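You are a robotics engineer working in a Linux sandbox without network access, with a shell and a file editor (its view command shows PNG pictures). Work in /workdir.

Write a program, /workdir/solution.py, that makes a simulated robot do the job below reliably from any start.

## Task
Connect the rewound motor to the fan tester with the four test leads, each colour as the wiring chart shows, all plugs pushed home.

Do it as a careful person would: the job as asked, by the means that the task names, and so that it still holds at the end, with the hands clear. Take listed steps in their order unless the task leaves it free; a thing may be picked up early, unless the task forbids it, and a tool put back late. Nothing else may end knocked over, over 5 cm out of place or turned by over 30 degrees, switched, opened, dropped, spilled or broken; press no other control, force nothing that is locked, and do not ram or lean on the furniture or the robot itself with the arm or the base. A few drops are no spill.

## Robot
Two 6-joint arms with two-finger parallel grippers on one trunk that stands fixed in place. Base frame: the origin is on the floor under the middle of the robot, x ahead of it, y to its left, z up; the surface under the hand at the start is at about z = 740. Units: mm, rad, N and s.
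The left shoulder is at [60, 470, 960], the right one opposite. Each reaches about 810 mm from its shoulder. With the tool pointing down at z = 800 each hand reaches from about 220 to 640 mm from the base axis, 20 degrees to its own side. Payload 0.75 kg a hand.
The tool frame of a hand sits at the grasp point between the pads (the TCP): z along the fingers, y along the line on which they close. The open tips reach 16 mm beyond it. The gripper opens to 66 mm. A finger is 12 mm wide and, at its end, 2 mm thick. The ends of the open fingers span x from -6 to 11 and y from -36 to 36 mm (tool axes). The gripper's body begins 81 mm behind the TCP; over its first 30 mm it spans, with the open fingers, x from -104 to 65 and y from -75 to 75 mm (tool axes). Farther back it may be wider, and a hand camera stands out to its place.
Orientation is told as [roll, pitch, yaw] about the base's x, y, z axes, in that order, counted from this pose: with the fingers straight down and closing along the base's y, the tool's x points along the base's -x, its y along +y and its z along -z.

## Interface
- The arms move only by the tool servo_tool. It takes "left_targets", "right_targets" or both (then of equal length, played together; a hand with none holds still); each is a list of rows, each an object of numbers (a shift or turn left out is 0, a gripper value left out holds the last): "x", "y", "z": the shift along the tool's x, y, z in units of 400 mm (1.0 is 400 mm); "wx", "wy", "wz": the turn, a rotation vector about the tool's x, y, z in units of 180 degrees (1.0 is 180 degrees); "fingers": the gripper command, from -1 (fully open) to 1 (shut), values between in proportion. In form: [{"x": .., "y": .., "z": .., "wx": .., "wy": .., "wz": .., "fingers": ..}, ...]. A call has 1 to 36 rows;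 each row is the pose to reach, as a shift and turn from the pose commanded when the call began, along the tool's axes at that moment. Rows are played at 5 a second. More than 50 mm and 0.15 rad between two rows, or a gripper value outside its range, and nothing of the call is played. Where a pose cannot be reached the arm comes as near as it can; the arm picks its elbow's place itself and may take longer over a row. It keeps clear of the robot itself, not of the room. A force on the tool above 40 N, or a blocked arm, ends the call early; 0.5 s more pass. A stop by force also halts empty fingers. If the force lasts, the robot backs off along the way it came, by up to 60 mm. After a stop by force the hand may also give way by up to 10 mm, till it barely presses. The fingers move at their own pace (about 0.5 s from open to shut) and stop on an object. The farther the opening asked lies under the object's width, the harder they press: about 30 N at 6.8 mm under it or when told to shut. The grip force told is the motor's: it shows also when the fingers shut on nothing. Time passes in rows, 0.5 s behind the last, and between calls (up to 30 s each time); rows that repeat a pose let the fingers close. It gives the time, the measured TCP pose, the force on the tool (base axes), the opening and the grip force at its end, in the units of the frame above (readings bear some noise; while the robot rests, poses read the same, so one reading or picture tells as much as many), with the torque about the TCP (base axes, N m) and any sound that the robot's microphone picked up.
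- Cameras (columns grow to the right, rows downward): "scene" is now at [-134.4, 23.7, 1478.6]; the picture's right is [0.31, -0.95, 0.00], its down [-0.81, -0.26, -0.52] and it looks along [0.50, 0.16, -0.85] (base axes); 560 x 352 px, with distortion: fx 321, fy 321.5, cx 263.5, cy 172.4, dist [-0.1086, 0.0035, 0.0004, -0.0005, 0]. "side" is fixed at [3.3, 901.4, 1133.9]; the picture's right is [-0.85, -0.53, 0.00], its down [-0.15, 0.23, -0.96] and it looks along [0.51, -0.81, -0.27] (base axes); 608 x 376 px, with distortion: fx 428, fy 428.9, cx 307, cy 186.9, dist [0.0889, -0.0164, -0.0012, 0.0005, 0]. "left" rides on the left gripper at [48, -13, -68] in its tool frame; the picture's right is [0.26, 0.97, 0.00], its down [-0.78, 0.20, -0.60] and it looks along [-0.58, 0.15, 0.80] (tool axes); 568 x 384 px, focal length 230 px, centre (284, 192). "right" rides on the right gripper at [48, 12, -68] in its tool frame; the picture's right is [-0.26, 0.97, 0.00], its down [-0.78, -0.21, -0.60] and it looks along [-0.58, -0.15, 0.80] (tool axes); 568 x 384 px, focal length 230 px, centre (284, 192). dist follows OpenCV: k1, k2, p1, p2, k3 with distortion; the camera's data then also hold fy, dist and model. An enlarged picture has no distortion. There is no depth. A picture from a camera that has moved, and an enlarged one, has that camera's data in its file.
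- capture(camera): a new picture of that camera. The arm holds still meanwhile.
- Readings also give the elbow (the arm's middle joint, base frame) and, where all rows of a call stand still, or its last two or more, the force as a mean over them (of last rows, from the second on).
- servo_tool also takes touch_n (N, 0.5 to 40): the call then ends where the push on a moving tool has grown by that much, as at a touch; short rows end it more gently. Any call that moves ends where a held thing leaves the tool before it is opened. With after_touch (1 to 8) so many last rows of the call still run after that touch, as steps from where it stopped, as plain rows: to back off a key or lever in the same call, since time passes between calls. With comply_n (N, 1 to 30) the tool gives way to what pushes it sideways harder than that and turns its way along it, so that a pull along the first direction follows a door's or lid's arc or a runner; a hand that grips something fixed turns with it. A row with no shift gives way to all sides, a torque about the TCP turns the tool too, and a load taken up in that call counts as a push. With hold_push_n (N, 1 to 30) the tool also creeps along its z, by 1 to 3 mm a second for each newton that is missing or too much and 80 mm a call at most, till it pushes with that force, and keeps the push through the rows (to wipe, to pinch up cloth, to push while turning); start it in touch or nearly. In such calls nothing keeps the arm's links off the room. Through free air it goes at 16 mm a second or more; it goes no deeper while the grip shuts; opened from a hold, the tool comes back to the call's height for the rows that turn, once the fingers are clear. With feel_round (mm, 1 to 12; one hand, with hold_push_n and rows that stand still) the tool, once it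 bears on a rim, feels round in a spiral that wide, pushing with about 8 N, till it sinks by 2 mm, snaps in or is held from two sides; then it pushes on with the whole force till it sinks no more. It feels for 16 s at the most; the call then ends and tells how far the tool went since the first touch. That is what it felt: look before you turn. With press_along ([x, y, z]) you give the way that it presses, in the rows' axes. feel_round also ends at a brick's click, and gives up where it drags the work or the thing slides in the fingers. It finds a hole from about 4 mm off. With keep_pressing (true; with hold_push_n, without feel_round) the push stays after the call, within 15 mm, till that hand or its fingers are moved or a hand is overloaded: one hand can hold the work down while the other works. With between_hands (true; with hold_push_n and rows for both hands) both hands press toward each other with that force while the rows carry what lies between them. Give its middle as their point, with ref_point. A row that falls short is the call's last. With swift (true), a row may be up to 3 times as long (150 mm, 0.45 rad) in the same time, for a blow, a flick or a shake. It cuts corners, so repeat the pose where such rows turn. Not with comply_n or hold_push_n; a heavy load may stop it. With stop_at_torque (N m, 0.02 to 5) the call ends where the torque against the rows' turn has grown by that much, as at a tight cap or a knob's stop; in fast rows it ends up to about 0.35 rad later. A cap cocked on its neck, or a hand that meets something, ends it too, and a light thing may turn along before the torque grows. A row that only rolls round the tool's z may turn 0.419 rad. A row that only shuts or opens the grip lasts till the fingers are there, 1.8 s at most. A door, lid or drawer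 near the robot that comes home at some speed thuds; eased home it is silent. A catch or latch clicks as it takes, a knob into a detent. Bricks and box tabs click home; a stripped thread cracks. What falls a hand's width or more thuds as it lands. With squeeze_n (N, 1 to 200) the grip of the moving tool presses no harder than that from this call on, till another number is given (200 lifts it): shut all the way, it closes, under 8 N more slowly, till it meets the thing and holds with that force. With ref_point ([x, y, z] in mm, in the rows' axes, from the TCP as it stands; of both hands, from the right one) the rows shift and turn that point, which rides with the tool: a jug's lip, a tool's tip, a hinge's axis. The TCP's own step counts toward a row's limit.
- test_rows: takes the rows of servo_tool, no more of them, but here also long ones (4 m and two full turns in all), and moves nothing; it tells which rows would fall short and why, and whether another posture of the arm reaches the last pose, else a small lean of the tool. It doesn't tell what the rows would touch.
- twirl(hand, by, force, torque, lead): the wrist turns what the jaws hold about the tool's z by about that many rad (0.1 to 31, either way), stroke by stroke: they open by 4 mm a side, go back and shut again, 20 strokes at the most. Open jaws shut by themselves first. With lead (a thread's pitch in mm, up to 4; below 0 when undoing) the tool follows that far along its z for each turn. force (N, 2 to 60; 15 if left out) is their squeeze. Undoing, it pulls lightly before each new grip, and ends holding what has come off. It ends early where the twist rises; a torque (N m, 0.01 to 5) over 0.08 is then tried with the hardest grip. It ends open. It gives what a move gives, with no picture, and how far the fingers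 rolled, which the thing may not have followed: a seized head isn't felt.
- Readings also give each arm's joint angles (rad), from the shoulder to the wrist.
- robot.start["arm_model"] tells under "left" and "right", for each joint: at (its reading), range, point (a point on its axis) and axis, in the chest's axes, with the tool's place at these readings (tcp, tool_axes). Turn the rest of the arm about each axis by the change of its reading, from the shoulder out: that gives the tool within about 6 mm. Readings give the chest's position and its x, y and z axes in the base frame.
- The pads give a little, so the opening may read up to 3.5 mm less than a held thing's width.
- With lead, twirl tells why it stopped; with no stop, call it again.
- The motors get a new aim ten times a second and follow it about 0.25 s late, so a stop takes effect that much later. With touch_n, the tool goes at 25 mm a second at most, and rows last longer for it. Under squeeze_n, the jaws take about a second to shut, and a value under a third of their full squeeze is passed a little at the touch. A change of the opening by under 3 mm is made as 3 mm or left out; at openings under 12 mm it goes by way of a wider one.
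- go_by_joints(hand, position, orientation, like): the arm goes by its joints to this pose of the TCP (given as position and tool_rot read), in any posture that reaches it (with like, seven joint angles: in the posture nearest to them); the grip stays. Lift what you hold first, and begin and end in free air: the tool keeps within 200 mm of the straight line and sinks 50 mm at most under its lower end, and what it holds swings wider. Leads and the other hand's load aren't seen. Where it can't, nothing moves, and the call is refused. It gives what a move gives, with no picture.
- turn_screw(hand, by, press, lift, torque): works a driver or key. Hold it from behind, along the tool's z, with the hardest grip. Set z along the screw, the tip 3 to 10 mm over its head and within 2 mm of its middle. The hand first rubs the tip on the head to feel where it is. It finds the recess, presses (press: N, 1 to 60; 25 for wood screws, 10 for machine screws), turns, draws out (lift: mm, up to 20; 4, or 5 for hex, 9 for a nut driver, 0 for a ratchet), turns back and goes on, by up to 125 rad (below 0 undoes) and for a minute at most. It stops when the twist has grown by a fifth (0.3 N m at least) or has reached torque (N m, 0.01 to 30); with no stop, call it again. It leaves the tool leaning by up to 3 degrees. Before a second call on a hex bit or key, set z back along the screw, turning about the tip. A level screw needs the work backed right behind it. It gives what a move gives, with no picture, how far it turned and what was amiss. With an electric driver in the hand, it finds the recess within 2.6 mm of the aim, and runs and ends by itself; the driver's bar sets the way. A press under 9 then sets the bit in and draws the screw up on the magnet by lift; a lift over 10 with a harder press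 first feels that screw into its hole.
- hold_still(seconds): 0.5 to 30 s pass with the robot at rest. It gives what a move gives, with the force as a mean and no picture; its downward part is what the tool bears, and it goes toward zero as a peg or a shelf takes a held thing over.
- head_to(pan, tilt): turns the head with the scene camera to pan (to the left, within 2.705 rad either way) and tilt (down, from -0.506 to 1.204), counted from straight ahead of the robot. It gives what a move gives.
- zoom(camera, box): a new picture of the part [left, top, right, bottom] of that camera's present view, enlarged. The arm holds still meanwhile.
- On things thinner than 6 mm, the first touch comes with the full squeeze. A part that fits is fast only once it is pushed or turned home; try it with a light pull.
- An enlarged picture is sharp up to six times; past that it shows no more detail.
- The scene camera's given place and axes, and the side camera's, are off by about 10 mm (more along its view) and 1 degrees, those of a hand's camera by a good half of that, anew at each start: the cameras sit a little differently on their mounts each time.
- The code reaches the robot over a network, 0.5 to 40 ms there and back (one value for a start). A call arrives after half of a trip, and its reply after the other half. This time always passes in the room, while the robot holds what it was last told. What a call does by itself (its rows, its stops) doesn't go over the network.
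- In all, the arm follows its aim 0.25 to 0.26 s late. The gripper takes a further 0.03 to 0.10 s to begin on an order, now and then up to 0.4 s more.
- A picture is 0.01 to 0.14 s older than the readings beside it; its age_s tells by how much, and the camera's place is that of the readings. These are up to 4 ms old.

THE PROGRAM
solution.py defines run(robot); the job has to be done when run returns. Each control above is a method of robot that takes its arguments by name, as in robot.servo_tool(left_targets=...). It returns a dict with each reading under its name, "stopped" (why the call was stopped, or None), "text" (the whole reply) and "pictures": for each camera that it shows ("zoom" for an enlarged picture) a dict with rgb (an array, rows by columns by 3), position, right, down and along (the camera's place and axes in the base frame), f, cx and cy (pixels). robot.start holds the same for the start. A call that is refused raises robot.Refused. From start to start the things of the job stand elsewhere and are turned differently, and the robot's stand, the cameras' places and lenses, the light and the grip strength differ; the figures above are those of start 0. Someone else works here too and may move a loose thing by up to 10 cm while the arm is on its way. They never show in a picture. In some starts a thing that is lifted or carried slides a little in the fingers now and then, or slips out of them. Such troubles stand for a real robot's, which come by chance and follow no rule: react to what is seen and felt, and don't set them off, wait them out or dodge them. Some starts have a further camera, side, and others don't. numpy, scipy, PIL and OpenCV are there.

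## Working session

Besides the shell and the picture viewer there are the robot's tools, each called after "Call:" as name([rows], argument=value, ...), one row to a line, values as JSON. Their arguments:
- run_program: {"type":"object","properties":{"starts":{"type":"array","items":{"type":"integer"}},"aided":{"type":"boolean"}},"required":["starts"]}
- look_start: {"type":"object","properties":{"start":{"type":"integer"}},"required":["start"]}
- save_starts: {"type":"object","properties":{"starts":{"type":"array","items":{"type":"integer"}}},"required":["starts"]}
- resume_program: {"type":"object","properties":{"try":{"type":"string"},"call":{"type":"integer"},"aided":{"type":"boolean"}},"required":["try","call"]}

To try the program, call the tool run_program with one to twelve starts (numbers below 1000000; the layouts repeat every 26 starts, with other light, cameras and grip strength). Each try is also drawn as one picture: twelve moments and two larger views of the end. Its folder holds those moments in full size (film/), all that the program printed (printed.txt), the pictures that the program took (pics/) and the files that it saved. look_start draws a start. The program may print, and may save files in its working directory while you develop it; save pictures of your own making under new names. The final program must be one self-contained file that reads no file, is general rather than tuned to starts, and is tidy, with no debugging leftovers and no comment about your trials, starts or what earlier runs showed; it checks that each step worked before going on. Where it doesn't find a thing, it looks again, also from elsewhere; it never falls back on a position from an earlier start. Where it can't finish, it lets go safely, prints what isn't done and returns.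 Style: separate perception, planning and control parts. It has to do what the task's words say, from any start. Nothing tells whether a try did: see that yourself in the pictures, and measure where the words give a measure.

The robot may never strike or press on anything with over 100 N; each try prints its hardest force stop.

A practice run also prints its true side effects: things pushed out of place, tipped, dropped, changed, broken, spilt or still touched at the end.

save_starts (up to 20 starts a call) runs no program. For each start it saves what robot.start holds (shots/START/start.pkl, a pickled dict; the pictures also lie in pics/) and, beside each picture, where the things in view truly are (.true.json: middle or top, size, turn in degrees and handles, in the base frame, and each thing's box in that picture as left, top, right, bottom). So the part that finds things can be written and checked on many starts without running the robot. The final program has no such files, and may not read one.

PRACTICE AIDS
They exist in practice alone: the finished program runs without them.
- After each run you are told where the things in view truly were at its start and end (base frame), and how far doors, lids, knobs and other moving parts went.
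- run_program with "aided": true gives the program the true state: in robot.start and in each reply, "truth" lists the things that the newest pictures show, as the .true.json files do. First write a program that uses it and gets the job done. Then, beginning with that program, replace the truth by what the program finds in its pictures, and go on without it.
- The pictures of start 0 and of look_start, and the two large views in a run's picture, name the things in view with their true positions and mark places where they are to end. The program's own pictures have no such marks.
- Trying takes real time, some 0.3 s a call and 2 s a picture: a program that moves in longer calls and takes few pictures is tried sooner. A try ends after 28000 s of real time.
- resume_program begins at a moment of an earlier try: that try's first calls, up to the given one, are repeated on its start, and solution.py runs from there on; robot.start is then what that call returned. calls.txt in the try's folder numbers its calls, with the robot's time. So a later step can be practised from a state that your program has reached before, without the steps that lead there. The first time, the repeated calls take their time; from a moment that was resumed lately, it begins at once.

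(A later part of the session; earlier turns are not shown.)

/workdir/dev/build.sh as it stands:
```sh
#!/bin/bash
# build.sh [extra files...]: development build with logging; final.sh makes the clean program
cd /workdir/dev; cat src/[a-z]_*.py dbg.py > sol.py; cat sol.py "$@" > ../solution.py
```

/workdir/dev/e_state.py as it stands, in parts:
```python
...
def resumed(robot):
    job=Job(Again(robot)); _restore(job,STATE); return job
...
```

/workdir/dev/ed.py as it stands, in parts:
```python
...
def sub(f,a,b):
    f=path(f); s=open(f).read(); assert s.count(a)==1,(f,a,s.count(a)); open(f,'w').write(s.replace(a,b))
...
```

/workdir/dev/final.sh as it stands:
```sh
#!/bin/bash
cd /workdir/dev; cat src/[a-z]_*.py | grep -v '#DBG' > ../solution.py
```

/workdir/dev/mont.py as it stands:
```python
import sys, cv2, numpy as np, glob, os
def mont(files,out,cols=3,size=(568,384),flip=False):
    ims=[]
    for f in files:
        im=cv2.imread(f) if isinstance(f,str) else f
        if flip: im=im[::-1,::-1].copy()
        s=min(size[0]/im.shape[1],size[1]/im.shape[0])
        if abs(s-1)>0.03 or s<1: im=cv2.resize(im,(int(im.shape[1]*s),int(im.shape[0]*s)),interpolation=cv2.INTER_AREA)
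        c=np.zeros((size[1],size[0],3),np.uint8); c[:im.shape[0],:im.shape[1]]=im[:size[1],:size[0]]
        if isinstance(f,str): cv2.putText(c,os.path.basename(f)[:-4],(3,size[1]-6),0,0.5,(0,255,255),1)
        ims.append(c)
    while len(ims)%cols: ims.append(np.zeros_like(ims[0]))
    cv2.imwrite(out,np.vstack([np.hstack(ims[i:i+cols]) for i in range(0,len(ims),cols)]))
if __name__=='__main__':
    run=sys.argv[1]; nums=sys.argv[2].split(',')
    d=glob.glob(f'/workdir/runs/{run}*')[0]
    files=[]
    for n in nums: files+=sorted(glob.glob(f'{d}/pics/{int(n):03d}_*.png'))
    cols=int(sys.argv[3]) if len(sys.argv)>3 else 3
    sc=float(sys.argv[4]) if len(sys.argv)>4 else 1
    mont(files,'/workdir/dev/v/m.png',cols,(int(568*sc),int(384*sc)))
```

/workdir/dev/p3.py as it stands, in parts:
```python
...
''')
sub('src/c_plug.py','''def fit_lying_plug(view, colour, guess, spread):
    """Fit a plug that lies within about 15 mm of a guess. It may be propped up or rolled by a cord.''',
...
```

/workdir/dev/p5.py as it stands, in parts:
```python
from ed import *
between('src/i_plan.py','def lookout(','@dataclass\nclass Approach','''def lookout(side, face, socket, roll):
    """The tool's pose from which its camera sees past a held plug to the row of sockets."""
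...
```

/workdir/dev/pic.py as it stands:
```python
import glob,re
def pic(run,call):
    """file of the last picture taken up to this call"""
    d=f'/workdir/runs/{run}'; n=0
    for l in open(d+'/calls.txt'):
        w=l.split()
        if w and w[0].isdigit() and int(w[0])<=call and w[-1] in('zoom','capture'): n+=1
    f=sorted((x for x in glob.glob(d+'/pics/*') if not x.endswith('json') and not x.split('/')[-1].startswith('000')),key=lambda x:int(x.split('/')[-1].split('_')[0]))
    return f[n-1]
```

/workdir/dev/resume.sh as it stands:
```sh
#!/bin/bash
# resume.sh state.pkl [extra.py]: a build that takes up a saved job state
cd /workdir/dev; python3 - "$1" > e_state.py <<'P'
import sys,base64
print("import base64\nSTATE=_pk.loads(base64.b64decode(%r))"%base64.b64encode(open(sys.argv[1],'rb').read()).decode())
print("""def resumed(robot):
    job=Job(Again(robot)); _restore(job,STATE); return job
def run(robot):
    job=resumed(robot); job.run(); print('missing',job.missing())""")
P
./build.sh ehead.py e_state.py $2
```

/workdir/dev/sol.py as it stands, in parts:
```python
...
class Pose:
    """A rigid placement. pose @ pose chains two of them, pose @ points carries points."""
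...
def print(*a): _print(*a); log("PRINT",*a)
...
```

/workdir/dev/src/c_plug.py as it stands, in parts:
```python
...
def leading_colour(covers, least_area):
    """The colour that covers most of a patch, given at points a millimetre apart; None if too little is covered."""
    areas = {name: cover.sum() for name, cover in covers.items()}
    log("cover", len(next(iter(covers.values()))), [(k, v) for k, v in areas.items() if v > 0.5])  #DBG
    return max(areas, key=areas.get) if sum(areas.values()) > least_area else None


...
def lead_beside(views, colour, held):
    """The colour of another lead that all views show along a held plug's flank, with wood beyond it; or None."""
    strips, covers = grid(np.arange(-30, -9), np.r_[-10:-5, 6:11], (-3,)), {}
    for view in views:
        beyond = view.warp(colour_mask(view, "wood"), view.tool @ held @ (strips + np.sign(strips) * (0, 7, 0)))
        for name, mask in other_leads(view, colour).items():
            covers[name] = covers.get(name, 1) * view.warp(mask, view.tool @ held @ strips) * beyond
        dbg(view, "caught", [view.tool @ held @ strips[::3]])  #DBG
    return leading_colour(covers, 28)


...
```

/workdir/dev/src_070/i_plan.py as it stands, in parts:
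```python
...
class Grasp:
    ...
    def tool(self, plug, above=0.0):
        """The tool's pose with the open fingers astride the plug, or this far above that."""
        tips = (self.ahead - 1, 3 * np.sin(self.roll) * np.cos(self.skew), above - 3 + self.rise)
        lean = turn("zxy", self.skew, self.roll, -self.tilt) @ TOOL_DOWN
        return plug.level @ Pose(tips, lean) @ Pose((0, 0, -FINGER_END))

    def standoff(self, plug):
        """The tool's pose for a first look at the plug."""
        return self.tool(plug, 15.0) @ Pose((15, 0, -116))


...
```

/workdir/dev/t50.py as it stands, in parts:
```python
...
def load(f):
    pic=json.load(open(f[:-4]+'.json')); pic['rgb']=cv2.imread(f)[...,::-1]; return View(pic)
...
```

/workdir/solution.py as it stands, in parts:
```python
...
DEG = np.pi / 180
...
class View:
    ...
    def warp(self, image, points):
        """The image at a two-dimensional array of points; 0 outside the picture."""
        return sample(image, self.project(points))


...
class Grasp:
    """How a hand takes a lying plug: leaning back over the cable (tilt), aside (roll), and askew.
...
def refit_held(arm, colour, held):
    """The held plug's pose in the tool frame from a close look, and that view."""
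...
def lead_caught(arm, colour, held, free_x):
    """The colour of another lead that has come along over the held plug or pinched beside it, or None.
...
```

```bash
cd /workdir/dev; python3 - <<'P'
from ed import sub
sub('src/i_plan.py','''        """The tool's pose for a first look at the plug."""
        return self.tool(plug, 15.0) @ Pose((15, 0, -116))''','''        """The tool's pose for a first look at the plug's body."""
        return replace(self, ahead=0.0).tool(plug, 15.0) @ Pose((15, 0, -116))''')
P
python3 summ.py 073 | cut -c1-200; grep -n -E '^direction' ../runs/073*/log.txt | head -4;  grep -n -B6 'TROUBLE' ../runs/073*/log.txt | cut -c1-160; python3 - <<'P'
import glob,re
from mont import mont
d=glob.glob('/workdir/runs/073*')[0]
f=sorted(glob.glob(d+'/d*_caught.jpg')); print(f)
mont(f[-6:],'v/a.jpg',3,(500,340))
P
```

```text
== 073_start10416
  red/m l t20 r0 s0 @6 a(-1 -2 -0) sw13 w12 i10/12 z3 p9 i0/12 e3(0.1 -0.4)>(7.6 0.1 -0.3) SNAP F3 n8 d7
  blu/t r t30 r0 s0 @64 a(-0 0 1) sw13 w12 i10/12 z0 p10 i10/4 e11(0.1 -0.2)>(8.6 -0.1 0.1) SNAP F4 n9 d4
  yel/m l t20 r15 s15 @130 a(0 -1 1) sw16 w12 lay aside ([251.  366.8 741.6] 89.07) <<Setback: the black lead came along with the yellow plug.>>
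  yel/m l t25 r15 s15 @180 a(1 -1 2) sw13 w12 i5/12 z-0 p5 e3(0.0 0.5)>(7.3 0.3 -0.3) SNAP F5 n10 d6
  yel/t r t25 r-20 s-15 @238 a(-2 0 1) sw16 w12 i0/12 z0 p4 e5(-0.4 0.3)>(7.9 -0.2 -0.2) SNAP F5 n9 d6 <<missing ()>>
10:direction -1.00 6.51 5.66 1.00
15:direction -1.00 0.00 0.00 0.98
81:direction -1.00 6.32 4.15 0.98
86:direction -1.00 3.58 2.94 0.54
176-width 11.90 [3.9 0.9 8.4]
177-held [-2.2  0.3  0.8][ 0.  -0.1 -0.1] abs [-2.5  0.3 -0.4][ 0.  -0.1 -0.1] 0.87 55
178-cover 189 ()
179-cover 210 ((black 76.42))
180-second look
181-cover 210 ((black 29.25))
182:TROUBLE the black lead came along with the yellow plug call 154
['/workdir/runs/073_start10416/d006_caught.jpg', '/workdir/runs/073_start10416/d022_caught.jpg', '/workdir/runs/073_start10416/d038_caught.jpg', '/workdir/runs/073_start10416/d039_caught.jpg', '/workdir/runs/073_start10416/d040_caught.jpg', '/workdir/runs/073_start10416/d046_caught.jpg', '/workdir/runs/073_start10416/d047_caught.jpg', '/workdir/runs/073_start10416/d048_caught.jpg', '/workdir/runs/073_start10416/d061_caught.jpg']
```

View /workdir/dev/v/a.jpg

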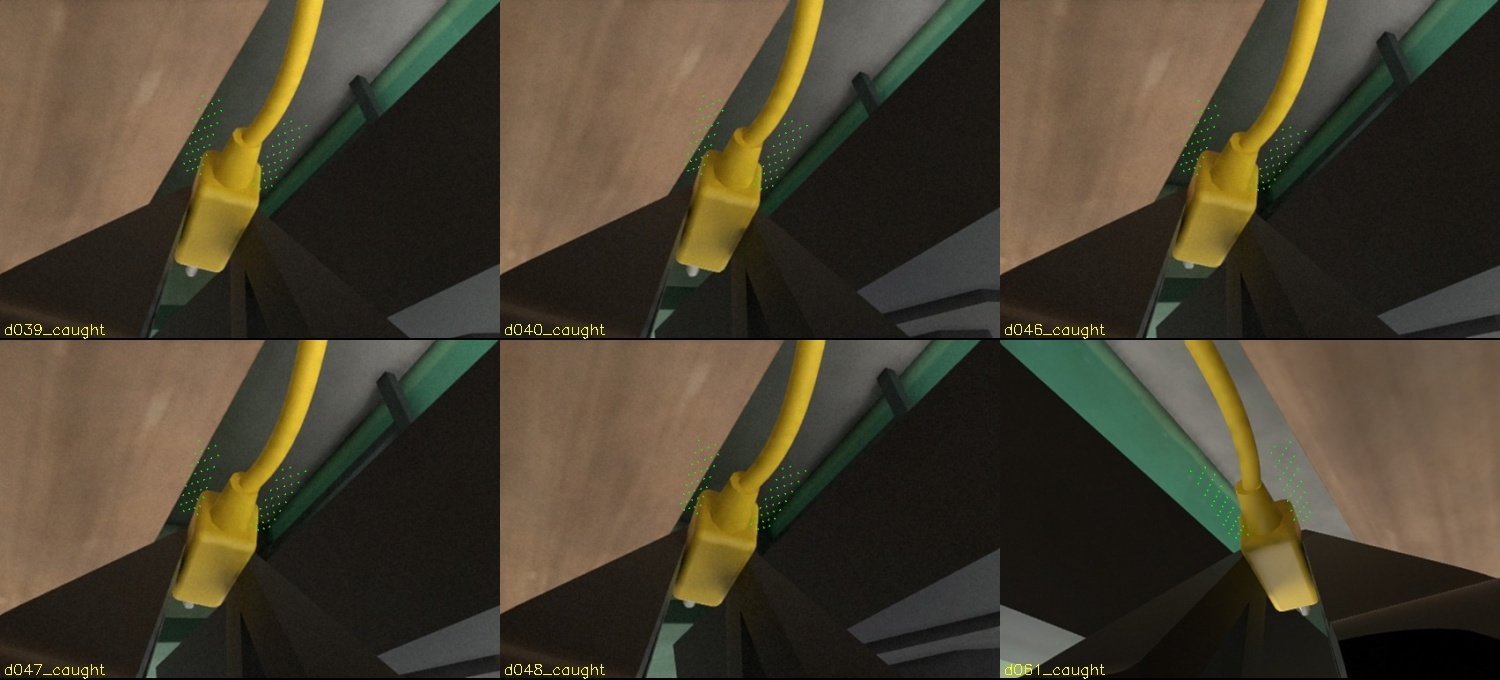

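```bash
cd /workdir/dev; python3 - <<'P'
from ed import sub
sub('src/c_plug.py','areas = {name: cover.sum() for name, cover in covers.items()}','areas = {name: max(cover.sum(), 0) for name, cover in covers.items()}')
sub('src/c_plug.py','''    """The colour of another lead that all views show along a held plug's flank, with wood beyond it; or None."""''','''    """The colour of another lead that the views show alike at a held plug's flank, with wood beyond it; or None."""''')
sub('src/c_plug.py','''            covers[name] = covers.get(name, 1) * view.warp(mask, view.tool @ held @ strips) * beyond
''','''            covers.setdefault(name, []).append(view.warp(mask, view.tool @ held @ strips) * beyond)
''')
sub('src/c_plug.py','return leading_colour(covers, 28)','return leading_colour({name: np.min(seen, 0) - np.ptp(seen, axis=0) / 2 for name, seen in covers.items()}, 25)')
P
./final.sh; awk 'length>120' ../solution.py; grep -n -B6 'TROUBLE' ../runs/071_start10414/log.txt | cut -c1-160; ls ../runs/071_start10414/*.pkl | head -3; sed -n 130,142p ../runs/071_start10414/calls.txt; cat > e22.py <<'P'
def run(robot):
    job=resumed(robot); arm=job.arms['left']
    held,_=refit_held(arm,'black',Grasp('left',20*DEG).held)
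    print(arm.opening, lead_caught(arm,'black',held,330))
P
./resume.sh ../runs/071_start10414/state_112.pkl e22.py
```

```text
173-width 13.10 [-5.   4.2 15.9]
174-held [-2.1  0.2  3. ][-0.   1.9 -0. ] abs [-1.4  0.2  2.4][-0.   1.9 -0. ] 0.88 45
175-cover 189 ()
176-cover 210 ((red 45.05))
177-second look
178-cover 210 ((red 41.14))
179:TROUBLE the red lead came along with the black plug call 140
../runs/071_start10414/state_112.pkl
../runs/071_start10414/state_153.pkl
../runs/071_start10414/state_212.pkl
130 244.4 s servo_tool
131 245.1 s servo_tool
132 245.8 s servo_tool
133 245.8 s zoom
134 252.0 s servo_tool
135 253.3 s servo_tool
136 255.8 s servo_tool
137 255.8 s zoom
138 256.0 s zoom
139 257.0 s servo_tool
140 257.0 s zoom
141 259.3 s servo_tool
142 260.3 s servo_tool
```

Call:
resume_program(try="071_start10414", call=136)

```text
start 10414: the program ran to its end; ended at 258 s after 7 calls; force stops 0; side effects: tl black lead a is still touched; tl red lead is still touched; picture: runs/074_start10414/film.png
truly, at the start (base frame, mm): yellow test lead middle [271.0, 167.0, 743.0]; yellow test plug middle [279.0, 438.0, 746.0], turned -27.0 degrees; yellow test plug middle [262.0, -105.0, 746.0], turned -34.0 degrees; black test lead middle [367.0, 40.0, 744.0]; black test plug middle [354.0, 296.0, 746.0], turned -30.0 degrees; black test plug middle [352.0, -211.0, 746.0], turned 175.0 degrees; red test lead middle [381.0, 137.0, 742.0]; red test plug middle [364.0, 408.0, 746.0], turned -119.0 degrees; red test plug middle [401.0, -131.0, 746.0], turned 46.0 degrees; blue test lead middle [364.0, 52.0, 744.0]; blue test plug middle [420.0, 306.0, 746.0], turned -83.0 degrees; blue test plug middle [316.0, -203.0, 746.0], turned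 -75.0 degrees; fan tester middle [571.0, -14.0, 815.0], turned -82.0 degrees; rewound motor middle [576.0, 239.0, 805.0], turned -88.0 degrees; cabin fan rotor middle [337.0, -374.0, 754.0], turned -50.0 degrees
truly, at the end (base frame, mm): yellow test lead middle [271.0, 167.0, 743.0]; yellow test plug middle [279.0, 438.0, 746.0], turned -27.0 degrees; yellow test plug middle [262.0, -105.0, 746.0], turned -34.0 degrees; black test lead middle [365.0, 32.0, 765.0]; black test plug middle [336.0, 270.0, 835.0], turned -49.0 degrees; black test plug middle [351.0, -217.0, 746.0], turned 164.0 degrees; red test lead middle [378.0, 127.0, 773.0]; red test plug middle [358.0, 354.0, 761.0], turned -107.0 degrees; red test plug middle [401.0, -132.0, 746.0], turned 41.0 degrees; blue test lead middle [351.0, 48.0, 762.0]; blue test plug middle [489.0, 213.0, 788.0], turned 95.0 degrees; blue test plug middle [317.0, -201.0, 746.0], turned 5.0 degrees; knurled thumb screw middle [338.0, -522.0, 757.0], turned -90.0 degrees; knurled thumb screw middle [292.0, -522.0, 757.0], turned -90.0 degrees; rewound motor middle [576.0, 239.0, 805.0], turned -88.0 degrees; cabin fan rotor middle [337.0, -374.0, 754.0], turned -50.0 degrees
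12.7 red
```

```bash
cd /workdir/dev; ./build.sh
```

```text
(no output)
```

Call:
run_program(starts=[13001,13002,13003,13004,13005,13007,13009,13013,13014,13016,13017,13019])

```text
start 13001: the program ran to its end; ended at 806 s after 526 calls; force stops 0; side effects: none; picture: runs/075_start13001/film.png
truly, at the start (base frame, mm): yellow test lead middle [335.0, 129.0, 743.0]; yellow test plug middle [382.0, 397.0, 746.0], turned 25.0 degrees; yellow test plug middle [280.0, -137.0, 746.0], turned 40.0 degrees; black test lead middle [325.0, 114.0, 745.0]; black test plug middle [323.0, 374.0, 746.0], turned -144.0 degrees; black test plug middle [320.0, -143.0, 746.0], turned -46.0 degrees; red test lead middle [371.0, 1.0, 743.0]; red test plug middle [379.0, 272.0, 746.0], turned -163.0 degrees; red test plug middle [379.0, -270.0, 746.0], turned -1.0 degrees; blue test lead middle [433.0, -51.0, 743.0]; blue test plug middle [399.0, 207.0, 746.0], turned -144.0 degrees; blue test plug middle [469.0, -308.0, 746.0], turned -10.0 degrees; rewound motor middle [558.0, 204.0, 805.0], turned -75.0 degrees; fan tester middle [533.0, -48.0, 815.0], turned -91.0 degrees
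truly, at the end (base frame, mm): yellow test lead middle [353.0, 64.0, 760.0]; yellow test plug middle [492.0, 117.0, 788.0], turned -75.0 degrees; yellow test plug middle [454.0, -69.0, 788.0], turned -93.0 degrees; black test lead middle [339.0, 115.0, 761.0]; black test plug middle [468.0, 205.0, 788.0], turned -77.0 degrees; black test plug middle [457.0, 23.0, 788.0], turned 90.0 degrees; red test lead middle [348.0, 60.0, 757.0]; red test plug middle [456.0, 250.0, 788.0], turned -72.0 degrees; red test plug middle [452.0, -115.0, 788.0], turned -93.0 degrees; blue test lead middle [349.0, 30.0, 760.0]; blue test plug middle [481.0, 161.0, 788.0], turned -74.0 degrees; blue test plug middle [455.0, -23.0, 788.0], turned 89.0 degrees; knurled thumb screw middle [338.0, -572.0, 757.0], turned -90.0 degrees; knurled thumb screw middle [292.0, -572.0, 757.0], turned -90.0 degrees; cabin fan rotor middle [337.0, -424.0, 754.0], turned -50.0 degrees; cabin fan rear guard middle [520.0, -510.0, 762.0], turned -78.0 degrees
All eight plugs are home, as the wiring chart shows.

start 13002: the program ran to its end; ended at 891 s after 614 calls; force stops 0; side effects: none; picture: runs/075_start13002/film.png
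truly, at the start (base frame, mm): yellow test lead middle [271.0, 111.0, 743.0]; yellow test plug middle [246.0, 382.0, 746.0], turned -20.0 degrees; yellow test plug middle [295.0, -159.0, 746.0], turned -27.0 degrees; black test lead middle [347.0, 186.0, 743.0]; black test plug middle [364.0, 446.0, 746.0], turned 34.0 degrees; black test plug middle [320.0, -71.0, 746.0], turned 18.0 degrees; red test lead middle [344.0, 94.0, 743.0]; red test plug middle [310.0, 361.0, 746.0], turned -29.0 degrees; red test plug middle [356.0, -173.0, 746.0], turned -23.0 degrees; blue test lead middle [450.0, 85.0, 743.0]; blue test plug middle [424.0, 344.0, 746.0], turned -145.0 degrees; blue test plug middle [478.0, -173.0, 746.0], turned -12.0 degrees; fan tester middle [577.0, -27.0, 815.0], turned -88.0 degrees; cabin fan rotor middle [337.0, -374.0, 754.0], turned -50.0 degrees; rewound motor middle [558.0, 225.0, 805.0], turned -91.0 degrees
truly, at the end (base frame, mm): yellow test lead middle [350.0, 52.0, 761.0]; yellow test plug middle [471.0, 157.0, 788.0], turned -88.0 degrees; yellow test plug middle [499.0, -53.0, 788.0], turned -84.0 degrees; black test lead middle [357.0, 147.0, 760.0]; black test plug middle [473.0, 249.0, 788.0], turned -88.0 degrees; black test plug middle [494.0, 38.0, 788.0], turned -95.0 degrees; red test lead middle [388.0, 94.0, 760.0]; red test plug middle [473.0, 295.0, 788.0], turned -84.0 degrees; red test plug middle [501.0, -99.0, 788.0], turned -89.0 degrees; blue test lead middle [376.0, 91.0, 758.0]; blue test plug middle [471.0, 203.0, 788.0], turned -89.0 degrees; blue test plug middle [496.0, -8.0, 788.0], turned -88.0 degrees; knurled thumb screw middle [338.0, -522.0, 757.0], turned -90.0 degrees; knurled thumb screw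 middle [292.0, -522.0, 757.0], turned -90.0 degrees; cabin fan rotor middle [337.0, -374.0, 754.0], turned -50.0 degrees; cabin fan rear guard middle [520.0, -460.0, 762.0], turned -78.0 degrees
Setback: the black lead came along with the yellow plug.
All eight plugs are home, as the wiring chart shows.

start 13003: the program ran to its end; ended at 939 s after 608 calls; force stops 0; side effects: none; picture: runs/075_start13003/film.png
truly, at the start (base frame, mm): yellow test lead middle [371.0, 111.0, 743.0]; yellow test plug middle [388.0, 383.0, 746.0], turned -9.0 degrees; yellow test plug middle [345.0, -158.0, 746.0], turned -178.0 degrees; black test lead middle [468.0, 157.0, 743.0]; black test plug middle [428.0, 415.0, 746.0], turned 126.0 degrees; black test plug middle [509.0, -99.0, 746.0], turned -35.0 degrees; red test lead middle [382.0, 8.0, 743.0]; red test plug middle [356.0, 277.0, 746.0], turned -100.0 degrees; red test plug middle [415.0, -260.0, 746.0], turned -32.0 degrees; blue test lead middle [476.0, 91.0, 743.0]; blue test plug middle [503.0, 350.0, 746.0], turned -77.0 degrees; blue test plug middle [456.0, -167.0, 746.0], turned -121.0 degrees; rewound motor middle [596.0, 171.0, 805.0], turned -83.0 degrees
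truly, at the end (base frame, mm): yellow test lead middle [407.0, 38.0, 759.0]; yellow test plug middle [518.0, 92.0, 788.0], turned 94.0 degrees; yellow test plug middle [543.0, -87.0, 788.0], turned 85.0 degrees; black test lead middle [456.0, 113.0, 760.0]; black test plug middle [506.0, 184.0, 788.0], turned -82.0 degrees; black test plug middle [556.0, 5.0, 788.0], turned 83.0 degrees; red test lead middle [409.0, 45.0, 761.0]; red test plug middle [501.0, 230.0, 788.0], turned -80.0 degrees; red test plug middle [538.0, -132.0, 788.0], turned -99.0 degrees; blue test lead middle [405.0, 64.0, 758.0]; blue test plug middle [513.0, 138.0, 788.0], turned -82.0 degrees; blue test plug middle [549.0, -41.0, 788.0], turned -99.0 degrees; knurled thumb screw middle [342.0, -572.0, 757.0], turned -90.0 degrees; knurled thumb screw middle [388.0, -572.0, 757.0], turned -90.0 degrees; cabin fan rotor middle [387.0, -424.0, 754.0], turned -50.0 degrees; cabin fan rear guard middle [570.0, -510.0, 762.0], turned -78.0 degrees
All eight plugs are home, as the wiring chart shows.

start 13004: the program ran to its end; ended at 854 s after 559 calls; force stops 0; side effects: none; picture: runs/075_start13004/film.png
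truly, at the start (base frame, mm): yellow test lead middle [338.0, 211.0, 743.0]; yellow test plug middle [373.0, 481.0, 746.0], turned -33.0 degrees; yellow test plug middle [304.0, -58.0, 746.0], turned -40.0 degrees; black test lead middle [390.0, 99.0, 743.0]; black test plug middle [389.0, 360.0, 746.0], turned -96.0 degrees; black test plug middle [393.0, -160.0, 746.0], turned -27.0 degrees; red test lead middle [416.0, 162.0, 743.0]; red test plug middle [408.0, 435.0, 746.0], turned -119.0 degrees; red test plug middle [426.0, -109.0, 746.0], turned -22.0 degrees; blue test lead middle [504.0, 85.0, 743.0]; blue test plug middle [456.0, 341.0, 746.0], turned -140.0 degrees; blue test plug middle [555.0, -170.0, 746.0], turned -7.0 degrees; rewound motor middle [601.0, 267.0, 805.0], turned -84.0 degrees; cabin fan rotor middle [387.0, -324.0, 754.0], turned -50.0 degrees; fan tester middle [621.0, 27.0, 815.0], turned -98.0 degrees
truly, at the end (base frame, mm): yellow test lead middle [394.0, 119.0, 761.0]; yellow test plug middle [520.0, 190.0, 788.0], turned 94.0 degrees; yellow test plug middle [540.0, 15.0, 788.0], turned 81.0 degrees; black test lead middle [402.0, 193.0, 762.0]; black test plug middle [513.0, 281.0, 788.0], turned -82.0 degrees; black test plug middle [553.0, 107.0, 788.0], turned 84.0 degrees; red test lead middle [413.0, 152.0, 757.0]; red test plug middle [508.0, 327.0, 788.0], turned -82.0 degrees; red test plug middle [533.0, -30.0, 788.0], turned -99.0 degrees; blue test lead middle [404.0, 145.0, 760.0]; blue test plug middle [516.0, 236.0, 788.0], turned -83.0 degrees; blue test plug middle [545.0, 61.0, 788.0], turned 83.0 degrees; knurled thumb screw middle [342.0, -472.0, 757.0], turned -90.0 degrees; knurled thumb screw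 middle [388.0, -472.0, 757.0], turned -90.0 degrees; cabin fan rotor middle [387.0, -324.0, 754.0], turned -50.0 degrees; cabin fan rear guard middle [570.0, -410.0, 762.0], turned -78.0 degrees
All eight plugs are home, as the wiring chart shows.

start 13005: the program ran to its end; ended at 791 s after 514 calls; force stops 0; side effects: none; picture: runs/075_start13005/film.png
truly, at the start (base frame, mm): yellow test lead middle [334.0, 120.0, 743.0]; yellow test plug middle [334.0, 390.0, 746.0], turned -25.0 degrees; yellow test plug middle [298.0, -145.0, 746.0], turned 152.0 degrees; black test lead middle [347.0, 2.0, 744.0]; black test plug middle [316.0, 257.0, 748.0], turned -8.0 degrees; black test plug middle [349.0, -253.0, 746.0], turned -91.0 degrees; red test lead middle [400.0, -53.0, 743.0]; red test plug middle [403.0, 220.0, 746.0], turned -121.0 degrees; red test plug middle [399.0, -324.0, 746.0], turned -24.0 degrees; blue test lead middle [437.0, 64.0, 743.0]; blue test plug middle [414.0, 324.0, 746.0], turned -146.0 degrees; blue test plug middle [464.0, -194.0, 746.0], turned -12.0 degrees; rewound motor middle [584.0, 110.0, 805.0], turned -96.0 degrees; fan tester middle [591.0, -136.0, 815.0], turned -94.0 degrees
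truly, at the end (base frame, mm): yellow test lead middle [376.0, -18.0, 762.0]; yellow test plug middle [490.0, 49.0, 788.0], turned -94.0 degrees; yellow test plug middle [511.0, -153.0, 788.0], turned -93.0 degrees; black test lead middle [380.0, 35.0, 760.0]; black test plug middle [499.0, 141.0, 788.0], turned -94.0 degrees; black test plug middle [517.0, -61.0, 788.0], turned -95.0 degrees; red test lead middle [409.0, -3.0, 757.0]; red test plug middle [504.0, 187.0, 788.0], turned -94.0 degrees; red test plug middle [507.0, -199.0, 788.0], turned 88.0 degrees; blue test lead middle [382.0, 10.0, 758.0]; blue test plug middle [496.0, 95.0, 788.0], turned -95.0 degrees; blue test plug middle [513.0, -107.0, 788.0], turned 88.0 degrees; knurled thumb screw middle [338.0, -622.0, 757.0], turned -90.0 degrees; knurled thumb screw middle [292.0, -622.0, 757.0], turned -90.0 degrees; cabin fan rotor middle [337.0, -474.0, 754.0], turned -50.0 degrees; cabin fan rear guard middle [520.0, -560.0, 762.0], turned -78.0 degrees
All eight plugs are home, as the wiring chart shows.

start 13007: the program ran to its end; ended at 871 s after 578 calls; force stops 1, the hardest at 45 N; side effects: none; picture: runs/075_start13007/film.png
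truly, at the start (base frame, mm): yellow test lead middle [254.0, 100.0, 743.0]; yellow test plug middle [294.0, 369.0, 746.0], turned -25.0 degrees; black test lead middle [261.0, 24.0, 743.0]; black test plug middle [226.0, 281.0, 746.0], turned -81.0 degrees; black test plug middle [289.0, -231.0, 746.0], turned -11.0 degrees; red test lead middle [341.0, 87.0, 744.0]; red test plug middle [377.0, 350.0, 746.0], turned -87.0 degrees; red test plug middle [352.0, -133.0, 749.0], turned -26.0 degrees; blue test lead middle [341.0, -48.0, 743.0]; blue test plug middle [349.0, 210.0, 746.0], turned 161.0 degrees; blue test plug middle [320.0, -303.0, 746.0], turned -11.0 degrees; fan tester middle [503.0, -128.0, 815.0], turned -103.0 degrees; rewound motor middle [507.0, 118.0, 805.0], turned -90.0 degrees; wiring chart middle [713.0, 5.0, 928.0], turned -93.0 degrees; cabin fan rotor middle [287.0, -474.0, 754.0], turned -50.0 degrees
truly, at the end (base frame, mm): yellow test lead middle [289.0, -13.0, 761.0]; yellow test plug middle [422.0, 49.0, 788.0], turned -89.0 degrees; yellow test plug middle [422.0, -138.0, 789.0], turned -95.0 degrees; black test lead middle [300.0, 50.0, 762.0]; black test plug middle [422.0, 141.0, 788.0], turned -89.0 degrees; black test plug middle [439.0, -48.0, 788.0], turned 85.0 degrees; red test lead middle [311.0, 7.0, 757.0]; red test plug middle [421.0, 187.0, 788.0], turned -87.0 degrees; red test plug middle [413.0, -183.0, 788.0], turned -103.0 degrees; blue test lead middle [317.0, -27.0, 760.0]; blue test plug middle [422.0, 95.0, 788.0], turned -88.0 degrees; blue test plug middle [430.0, -93.0, 788.0], turned 80.0 degrees; knurled thumb screw middle [288.0, -622.0, 757.0], turned -90.0 degrees; cabin fan rotor middle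 [287.0, -474.0, 754.0], turned -50.0 degrees; knurled thumb screw middle [242.0, -622.0, 757.0], turned -90.0 degrees; cabin fan rear guard middle [470.0, -560.0, 762.0], turned -78.0 degrees
All eight plugs are home, as the wiring chart shows.

start 13009: the program ran to its end; ended at 970 s after 613 calls; force stops 0; side effects: none; picture: runs/075_start13009/film.png
truly, at the start (base frame, mm): yellow test lead middle [223.0, 33.0, 743.0]; yellow test plug middle [212.0, 304.0, 746.0], turned -23.0 degrees; yellow test plug middle [233.0, -239.0, 746.0], turned -30.0 degrees; black test lead middle [307.0, -45.0, 744.0]; black test plug middle [296.0, 210.0, 746.0], turned -101.0 degrees; black test plug middle [300.0, -297.0, 746.0], turned -35.0 degrees; red test lead middle [292.0, 16.0, 743.0]; red test plug middle [313.0, 285.0, 746.0], turned -110.0 degrees; red test plug middle [269.0, -248.0, 746.0], turned -71.0 degrees; blue test lead middle [419.0, -77.0, 743.0]; blue test plug middle [366.0, 178.0, 746.0], turned -139.0 degrees; blue test plug middle [476.0, -330.0, 746.0], turned -5.0 degrees; fan tester middle [528.0, -116.0, 815.0], turned -92.0 degrees; rewound motor middle [527.0, 141.0, 805.0], turned -89.0 degrees; wiring chart middle [725.0, -85.0, 928.0], turned -91.0 degrees; cabin fan rotor middle [287.0, -474.0, 754.0], turned -50.0 degrees
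truly, at the end (base frame, mm): yellow test lead middle [309.0, -26.0, 761.0]; yellow test plug middle [441.0, 72.0, 788.0], turned -88.0 degrees; yellow test plug middle [448.0, -135.0, 788.0], turned 82.0 degrees; black test lead middle [318.0, 60.0, 761.0]; black test plug middle [440.0, 164.0, 788.0], turned 89.0 degrees; black test plug middle [452.0, -44.0, 788.0], turned -94.0 degrees; red test lead middle [348.0, 15.0, 756.0]; red test plug middle [439.0, 210.0, 788.0], turned -86.0 degrees; red test plug middle [447.0, -181.0, 788.0], turned -93.0 degrees; blue test lead middle [320.0, 23.0, 759.0]; blue test plug middle [441.0, 118.0, 788.0], turned -88.0 degrees; blue test plug middle [450.0, -89.0, 788.0], turned -94.0 degrees; knurled thumb screw middle [288.0, -622.0, 757.0], turned -90.0 degrees; cabin fan rotor middle [287.0, -474.0, 754.0], turned -50.0 degrees; knurled thumb screw middle [242.0, -622.0, 757.0], turned -90.0 degrees; cabin fan rear guard middle [470.0, -560.0, 762.0], turned -78.0 degrees
Setback: the blue plug is not where it was seen.
All eight plugs are home, as the wiring chart shows.

start 13013: the program ran to its end; ended at 983 s after 639 calls; force stops 0; side effects: none; picture: runs/075_start13013/film.png
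truly, at the start (base frame, mm): yellow test lead middle [346.0, 61.0, 743.0]; yellow test plug middle [338.0, 332.0, 746.0], turned -24.0 degrees; yellow test plug middle [354.0, -211.0, 746.0], turned -31.0 degrees; black test lead middle [415.0, 13.0, 743.0]; black test plug middle [391.0, 268.0, 746.0], turned -51.0 degrees; black test plug middle [405.0, -239.0, 746.0], turned 48.0 degrees; red test lead middle [420.0, 101.0, 743.0]; red test plug middle [440.0, 371.0, 746.0], turned -106.0 degrees; red test plug middle [416.0, -165.0, 751.0], turned 146.0 degrees; blue test lead middle [495.0, 84.0, 743.0]; blue test plug middle [525.0, 343.0, 746.0], turned -158.0 degrees; blue test plug middle [469.0, -174.0, 746.0], turned -24.0 degrees; rewound motor middle [608.0, 168.0, 805.0], turned -93.0 degrees; fan tester middle [586.0, -82.0, 815.0], turned -96.0 degrees
truly, at the end (base frame, mm): yellow test lead middle [377.0, 20.0, 761.0]; yellow test plug middle [518.0, 104.0, 788.0], turned -90.0 degrees; yellow test plug middle [506.0, -99.0, 788.0], turned -97.0 degrees; black test lead middle [391.0, 103.0, 760.0]; black test plug middle [524.0, 196.0, 788.0], turned -92.0 degrees; black test plug middle [514.0, -7.0, 788.0], turned -96.0 degrees; red test lead middle [418.0, 56.0, 756.0]; red test plug middle [525.0, 242.0, 788.0], turned -90.0 degrees; red test plug middle [500.0, -144.0, 788.0], turned 86.0 degrees; blue test lead middle [390.0, 63.0, 759.0]; blue test plug middle [521.0, 150.0, 788.0], turned -91.0 degrees; blue test plug middle [509.0, -53.0, 788.0], turned -97.0 degrees; knurled thumb screw middle [342.0, -572.0, 757.0], turned -90.0 degrees; knurled thumb screw middle [388.0, -572.0, 757.0], turned -90.0 degrees; cabin fan rotor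 middle [387.0, -424.0, 754.0], turned -50.0 degrees; cabin fan rear guard middle [570.0, -510.0, 762.0], turned -78.0 degrees
All eight plugs are home, as the wiring chart shows.

start 13014: the program ran to its end; ended at 907 s after 601 calls; force stops 0; side effects: none; picture: runs/075_start13014/film.png
truly, at the start (base frame, mm): yellow test lead middle [271.0, 167.0, 743.0]; yellow test plug middle [279.0, 438.0, 746.0], turned -27.0 degrees; yellow test plug middle [262.0, -105.0, 746.0], turned -34.0 degrees; black test lead middle [367.0, 40.0, 744.0]; black test plug middle [354.0, 296.0, 746.0], turned -30.0 degrees; black test plug middle [352.0, -211.0, 746.0], turned 175.0 degrees; red test lead middle [381.0, 137.0, 742.0]; red test plug middle [364.0, 408.0, 746.0], turned -119.0 degrees; red test plug middle [401.0, -131.0, 746.0], turned 46.0 degrees; blue test lead middle [364.0, 52.0, 744.0]; blue test plug middle [420.0, 306.0, 746.0], turned -83.0 degrees; blue test plug middle [316.0, -203.0, 746.0], turned -75.0 degrees; fan tester middle [571.0, -14.0, 815.0], turned -82.0 degrees; rewound motor middle [576.0, 239.0, 805.0], turned -88.0 degrees; cabin fan rotor middle [337.0, -374.0, 754.0], turned -50.0 degrees
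truly, at the end (base frame, mm): yellow test lead middle [361.0, 56.0, 761.0]; yellow test plug middle [493.0, 167.0, 788.0], turned -40.0 degrees; yellow test plug middle [497.0, -47.0, 788.0], turned -81.0 degrees; black test lead middle [362.0, 141.0, 760.0]; black test plug middle [489.0, 259.0, 788.0], turned -79.0 degrees; black test plug middle [484.0, 43.0, 788.0], turned 99.0 degrees; red test lead middle [407.0, 101.0, 757.0]; red test plug middle [488.0, 305.0, 788.0], turned -83.0 degrees; red test plug middle [502.0, -93.0, 788.0], turned -84.0 degrees; blue test lead middle [366.0, 97.0, 759.0]; blue test plug middle [490.0, 213.0, 788.0], turned -85.0 degrees; blue test plug middle [489.0, -2.0, 788.0], turned -83.0 degrees; knurled thumb screw middle [338.0, -522.0, 757.0], turned -90.0 degrees; knurled thumb screw middle [292.0, -522.0, 757.0], turned -90.0 degrees; cabin fan rotor middle [337.0, -374.0, 754.0], turned -50.0 degrees; cabin fan rear guard middle [520.0, -460.0, 762.0], turned -78.0 degrees
Setback: the red lead came along with the black plug.
All eight plugs are home, as the wiring chart shows.

start 13016: the program ran to its end; ended at 949 s after 624 calls; force stops 0; side effects: none; picture: runs/075_start13016/film.png
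truly, at the start (base frame, mm): yellow test lead middle [248.0, 92.0, 743.0]; yellow test plug middle [252.0, 364.0, 746.0], turned -26.0 degrees; yellow test plug middle [245.0, -180.0, 746.0], turned -33.0 degrees; black test lead middle [407.0, 56.0, 743.0]; black test plug middle [342.0, 309.0, 746.0], turned 0.0 degrees; black test plug middle [479.0, -192.0, 747.0], turned -72.0 degrees; red test lead middle [462.0, 4.0, 743.0]; red test plug middle [452.0, 277.0, 746.0], turned -122.0 degrees; red test plug middle [474.0, -267.0, 746.0], turned 27.0 degrees; blue test lead middle [357.0, 50.0, 743.0]; blue test plug middle [419.0, 303.0, 746.0], turned 174.0 degrees; blue test plug middle [323.0, -205.0, 746.0], turned -12.0 degrees; rewound motor middle [578.0, 211.0, 805.0], turned -92.0 degrees; fan tester middle [590.0, -26.0, 815.0], turned -94.0 degrees; cabin fan rotor middle [337.0, -374.0, 754.0], turned -50.0 degrees
truly, at the end (base frame, mm): yellow test lead middle [362.0, 60.0, 761.0]; yellow test plug middle [489.0, 144.0, 788.0], turned -89.0 degrees; yellow test plug middle [510.0, -43.0, 788.0], turned -93.0 degrees; black test lead middle [398.0, 149.0, 763.0]; black test plug middle [491.0, 236.0, 788.0], turned -87.0 degrees; black test plug middle [516.0, 48.0, 788.0], turned 87.0 degrees; red test lead middle [401.0, 90.0, 756.0]; red test plug middle [492.0, 282.0, 788.0], turned -89.0 degrees; red test plug middle [507.0, -90.0, 788.0], turned -95.0 degrees; blue test lead middle [373.0, 97.0, 760.0]; blue test plug middle [490.0, 190.0, 788.0], turned -89.0 degrees; blue test plug middle [513.0, 2.0, 788.0], turned 95.0 degrees; knurled thumb screw middle [338.0, -522.0, 757.0], turned -90.0 degrees; knurled thumb screw middle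 [292.0, -522.0, 757.0], turned -90.0 degrees; cabin fan rotor middle [337.0, -374.0, 754.0], turned -50.0 degrees; cabin fan rear guard middle [520.0, -460.0, 762.0], turned -78.0 degrees
Setback: the black lead came along with the yellow plug.
All eight plugs are home, as the wiring chart shows.

start 13017: the program ran to its end; ended at 819 s after 561 calls; force stops 0; side effects: none; picture: runs/075_start13017/film.png
truly, at the start (base frame, mm): yellow test lead middle [342.0, 93.0, 743.0]; yellow test plug middle [336.0, 365.0, 746.0], turned -24.0 degrees; yellow test plug middle [349.0, -179.0, 746.0], turned -31.0 degrees; black test lead middle [383.0, 159.0, 743.0]; black test plug middle [404.0, 419.0, 746.0], turned -101.0 degrees; black test plug middle [364.0, -99.0, 746.0], turned -32.0 degrees; red test lead middle [423.0, 106.0, 743.0]; red test plug middle [439.0, 378.0, 746.0], turned -123.0 degrees; red test plug middle [412.0, -165.0, 746.0], turned -26.0 degrees; blue test lead middle [517.0, 148.0, 743.0]; blue test plug middle [515.0, 409.0, 746.0], turned -151.0 degrees; blue test plug middle [522.0, -111.0, 746.0], turned -17.0 degrees; fan tester middle [622.0, -9.0, 815.0], turned -89.0 degrees; rewound motor middle [630.0, 233.0, 805.0], turned -98.0 degrees
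truly, at the end (base frame, mm): yellow test lead middle [405.0, 84.0, 761.0]; yellow test plug middle [534.0, 177.0, 788.0], turned -97.0 degrees; yellow test plug middle [544.0, -33.0, 788.0], turned -88.0 degrees; black test lead middle [422.0, 177.0, 760.0]; black test plug middle [548.0, 268.0, 788.0], turned -97.0 degrees; black test plug middle [543.0, 59.0, 788.0], turned 91.0 degrees; red test lead middle [457.0, 123.0, 757.0]; red test plug middle [554.0, 314.0, 788.0], turned -96.0 degrees; red test plug middle [543.0, -78.0, 788.0], turned -91.0 degrees; blue test lead middle [421.0, 133.0, 759.0]; blue test plug middle [542.0, 223.0, 788.0], turned -97.0 degrees; blue test plug middle [542.0, 13.0, 788.0], turned 99.0 degrees; knurled thumb screw middle [342.0, -522.0, 757.0], turned -90.0 degrees; knurled thumb screw middle [388.0, -522.0, 757.0], turned -90.0 degrees; cabin fan rotor middle [387.0, -374.0, 754.0], turned -50.0 degrees; cabin fan rear guard middle [570.0, -460.0, 762.0], turned -78.0 degrees
All eight plugs are home, as the wiring chart shows.

start 13019: the program ran to its end; ended at 931 s after 617 calls; force stops 0; side effects: none; picture: runs/075_start13019/film.png
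truly, at the start (base frame, mm): yellow test lead middle [357.0, 241.0, 743.0]; yellow test plug middle [389.0, 510.0, 746.0], turned -34.0 degrees; yellow test plug middle [319.0, -26.0, 746.0], turned -26.0 degrees; black test lead middle [362.0, 97.0, 743.0]; black test plug middle [386.0, 355.0, 746.0], turned -86.0 degrees; black test plug middle [349.0, -161.0, 746.0], turned -6.0 degrees; red test lead middle [417.0, 204.0, 743.0]; red test plug middle [429.0, 476.0, 746.0], turned -123.0 degrees; red test plug middle [408.0, -67.0, 746.0], turned -26.0 degrees; blue test lead middle [462.0, 105.0, 743.0]; blue test plug middle [467.0, 366.0, 746.0], turned -152.0 degrees; blue test plug middle [461.0, -154.0, 746.0], turned -18.0 degrees; rewound motor middle [617.0, 272.0, 805.0], turned -74.0 degrees; fan tester middle [622.0, 26.0, 815.0], turned -84.0 degrees; cabin fan rotor middle [387.0, -324.0, 754.0], turned -50.0 degrees
truly, at the end (base frame, mm): yellow test lead middle [426.0, 122.0, 762.0]; yellow test plug middle [553.0, 182.0, 788.0], turned -74.0 degrees; yellow test plug middle [544.0, -4.0, 788.0], turned 92.0 degrees; black test lead middle [448.0, 107.0, 767.0]; black test plug middle [528.0, 270.0, 788.0], turned -72.0 degrees; black test plug middle [537.0, 87.0, 788.0], turned 96.0 degrees; red test lead middle [428.0, 120.0, 756.0]; red test plug middle [515.0, 315.0, 788.0], turned -71.0 degrees; red test plug middle [549.0, -50.0, 788.0], turned -85.0 degrees; blue test lead middle [417.0, 108.0, 757.0]; blue test plug middle [540.0, 226.0, 788.0], turned -73.0 degrees; blue test plug middle [540.0, 42.0, 788.0], turned 97.0 degrees; knurled thumb screw middle [342.0, -472.0, 757.0], turned -90.0 degrees; knurled thumb screw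 middle [388.0, -472.0, 757.0], turned -90.0 degrees; cabin fan rotor middle [387.0, -324.0, 754.0], turned -50.0 degrees; cabin fan rear guard middle [570.0, -410.0, 762.0], turned -78.0 degrees
All eight plugs are home, as the wiring chart shows.
```

```bash
cd /workdir/dev; python3 summ.py 075 | grep -c SNAP; python3 summ.py 075 | grep -c ' NO '; python3 summ.py 075 | grep -E '==|<<Setback|STOP|\[heard' | cut -c1-230; for s in 13002 13016 13009; do grep -n -B7 'TROUBLE' ../runs/075_start$s/log.txt | cut -c1-160; done;  grep -n -B8 -A3 'stopped' ../runs/075_start13007/log.txt | cut -c1-170
```

```text
96
0
== 075_start13001
== 075_start13002
  yel/m l t20 r15 s15 @442 a(-2 -3 0) sw13 w12 lay aside ([254.  388.9 743.5] 94.92) <<Setback: the black lead came along with the yellow plug.>>
== 075_start13003
== 075_start13004
== 075_start13005
== 075_start13007
  red/m l t20 r-10 s-15 @248 a(0 -2 0) sw19 [STOP the force on the tool passed its  267] w12 i5/12 z2 p1 e4(0.3 0.0)>(4.4 1.0 -0.7) SNAP F4 n12 d10
== 075_start13009
  blu/t r t-30 r5 s0 TOW28 @120 <<Setback: the blue plug is not where it was seen.>>
== 075_start13013
== 075_start13014
  bla/m l t20 r0 s0 @108 a(0 -1 0) sw18 w13 lay aside ([357.4 304.  739.4] 90.95) <<Setback: the red lead came along with the black plug.>>
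== 075_start13016
  yel/m l t20 r15 s15 @462 a(-1 -1 2) sw13 w12 lay aside ([254.  367.1 741.7] 89.26) <<Setback: the black lead came along with the yellow plug.>>
== 075_start13017
== 075_start13019
556-soft width 12.90 [ 5.  -0.1 15.7]
557-width 11.90 [ 4.7  0.5 19.2]
558-held [-3.3  0.2  0.7][-0.   0.1 -0. ] abs [-1.4  0.2  0.3][-0.   0.1 -0. ] 0.88 58
559-cover 189 ()
560-cover 210 ((black 82.14))
561-second look
562-cover 210 ((black 54.98))
563:TROUBLE the black lead came along with the yellow plug call 467
577-soft width 12.60 [ 1.3 -0.8  7.4]
578-width 11.80 [ 1.9 -0.7  8.8]
579-held [-3.6  0.2  1.5][ 0.   0.8 -0. ] abs [-2.7  0.2 -0.2][ 0.   0.8 -0. ] 0.84 57
580-cover 189 ()
581-cover 210 ((black 88.82))
582-second look
583-cover 210 ((black 65.75))
584:TROUBLE the black lead came along with the yellow plug call 486
154-track tester 0 0.99 [-0.  0.  0.][ 0.  0. -0.]
155-lying black ((1.24 [ 307.5 -301.5] -93.50) (1.19 [303. 208.] 89.00))
156-lying blue ((1.24 [ 463.5 -271.5] -64.50))
157-lying yellow ()
158-lying red ((0.89 [315. 282.] 91.50) (0.85 [ 272. -248.] -96.00))
159-CHOICE blue tester 0.00 (right -30.00 5.00 0.00 28.00 True) call 120
160-sight ()
161:TROUBLE the blue plug is not where it was seen call 122
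325-  land 4.50 [ 1.2 -0.4  5.2] 0.50 False
326-  land 3.00 [ 1.4 -0.9  4.3] 1.00 False
327-  land 1.50 [ 1.1 -0.7  2.3] 4.70 False
328-  land 0.00 [ 1.2 -0.8  2.2] 10.20 False
329-refit [361.7 267.9 742.9] [80.1 -0.8 -0.5] 0.82 119
330-      d064_plug
331-astride 0.01 -2.28 0.41 [-4.   4.9 12.6]
332-soft width 19.10 [-10.3   3.6  24.9]
333:   stopped: stopped in row 1 (left hand): the force on the tool passed its limit at 45 N (the readings are from after the  call 267
334-width 11.90 [-2.2  0.4  4. ]
335-held [-2.8  0.3  1.9][ 0.  1. -0.] abs [-2.8  0.3  1.5][ 0.  1. -0.] 0.68 44
336-cover 189 ()
```

```bash
cd /workdir/dev; python3 - <<'P'
from pic import pic
from mont import mont
f=[pic('075_start13002',465),pic('075_start13002',467),pic('075_start13009',122),pic('075_start13016',484),pic('075_start13016',486),pic('075_start13009',119)]
print(f)
mont(f,'v/a.jpg',3,(500,340))
import pickle,glob
for s in (13002,13016,13009,13007): print(s,pickle.load(open(sorted(glob.glob(f'/workdir/runs/075_start{s}/*.pkl'))[0],'rb'))['edge'])
P
python3 summ.py 075_start13009 | cut -c1-200; grep -h 'CHOICE.*28.00 True' -A1 ../runs/075*/log.txt | cut -c1-100 | grep -v '^--' | paste - -
```

```text
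['/workdir/runs/075_start13002/pics/507_zoom.png', '/workdir/runs/075_start13002/pics/509_zoom.png', '/workdir/runs/075_start13009/pics/147_zoom.png', '/workdir/runs/075_start13016/pics/528_zoom.png', '/workdir/runs/075_start13016/pics/530_zoom.png', '/workdir/runs/075_start13009/pics/143_zoom.png']
13002 214.0
13016 214.0
13009 223.0
13007 220.0
== 075_start13009
  blu/m l t20 r-10 s-15 @57 a(-2 -1 0) sw13 w12 i0/12 z0 p1 e3(0.0 -0.3)>(5.2 -0.1 -0.6) SNAP F6 n14 d8
  blu/t r t-30 r5 s0 TOW28 @120 <<Setback: the blue plug is not where it was seen.>>
  blu/t r t35 r-5 s180 TOW0 @128 a(1 1 1) sw13 w12 lay aside ([ 363.  -260.   746.5] -66.12)
  blu/t r t25 r0 s0 @167 a(-5 2 4) sw12 w12 i0/12 z0 p6 e4(0.2 -0.2)>(7.8 -0.7 -0.6) SNAP F4 n7 d5
  bla/m l t20 r0 s0 @223 a(-0 -2 3) sw13 w12 i5/12 z-0 p1 e6(0.5 0.1)>(5.8 -0.1 -0.2) SNAP F6 n13 d7
  bla/t r t25 r0 s0 @286 a(-1 0 0) sw12 w12 i0/12 z0 p6 e3(0.6 -0.6)>(7.2 -0.4 -0.5) SNAP F5 n11 d6
  red/m l t20 r0 s0 @352 a(1 -0 0) sw20 w12 i5/12 z1 p1 e2(0.0 0.1)>(4.8 0.1 -0.6) SNAP F6 n16 d9
  yel/m l t20 r20 s15 @420 a(-2 -2 1) sw16 w12 i0/12 z1 p-0 e2(0.2 -0.7)>(5.9 -0.1 -0.7) SNAP F6 n12 d7
  red/t r t25 r-5 s0 @490 a(-1 0 0) sw12 w12 i0/12 z0 p5 e2(0.4 0.4)>(5.8 -0.3 -0.1) SNAP F4 n9 d8
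  yel/t r t25 r-15 s-15 @559 a(-2 0 1) sw13 w12 i0/12 z0 p6 e2(0.5 0.4)>(7.9 -0.3 -0.7) SNAP F4 n6 d5 <<All eight plugs are home, as the wiring chart shows.>>
CHOICE black tester 0.00 (right 15.00 -35.00 165.00 28.00 True) call 62	sight ((1.30 [-7.  11.5  4.4] 0.77))
CHOICE blue tester 0.00 (right -30.00 5.00 0.00 28.00 True) call 120	sight ()
CHOICE blue tester 0.00 (right 30.00 -10.00 180.00 28.00 True) call 57	sight ((1.30 [-4.5  5.   0. ] 0.00))
CHOICE blue tester 0.00 (right 30.00 -10.00 180.00 28.00 True) call 50	sight ((1.29 [-5.5  3.   0. ] -3.00))
```

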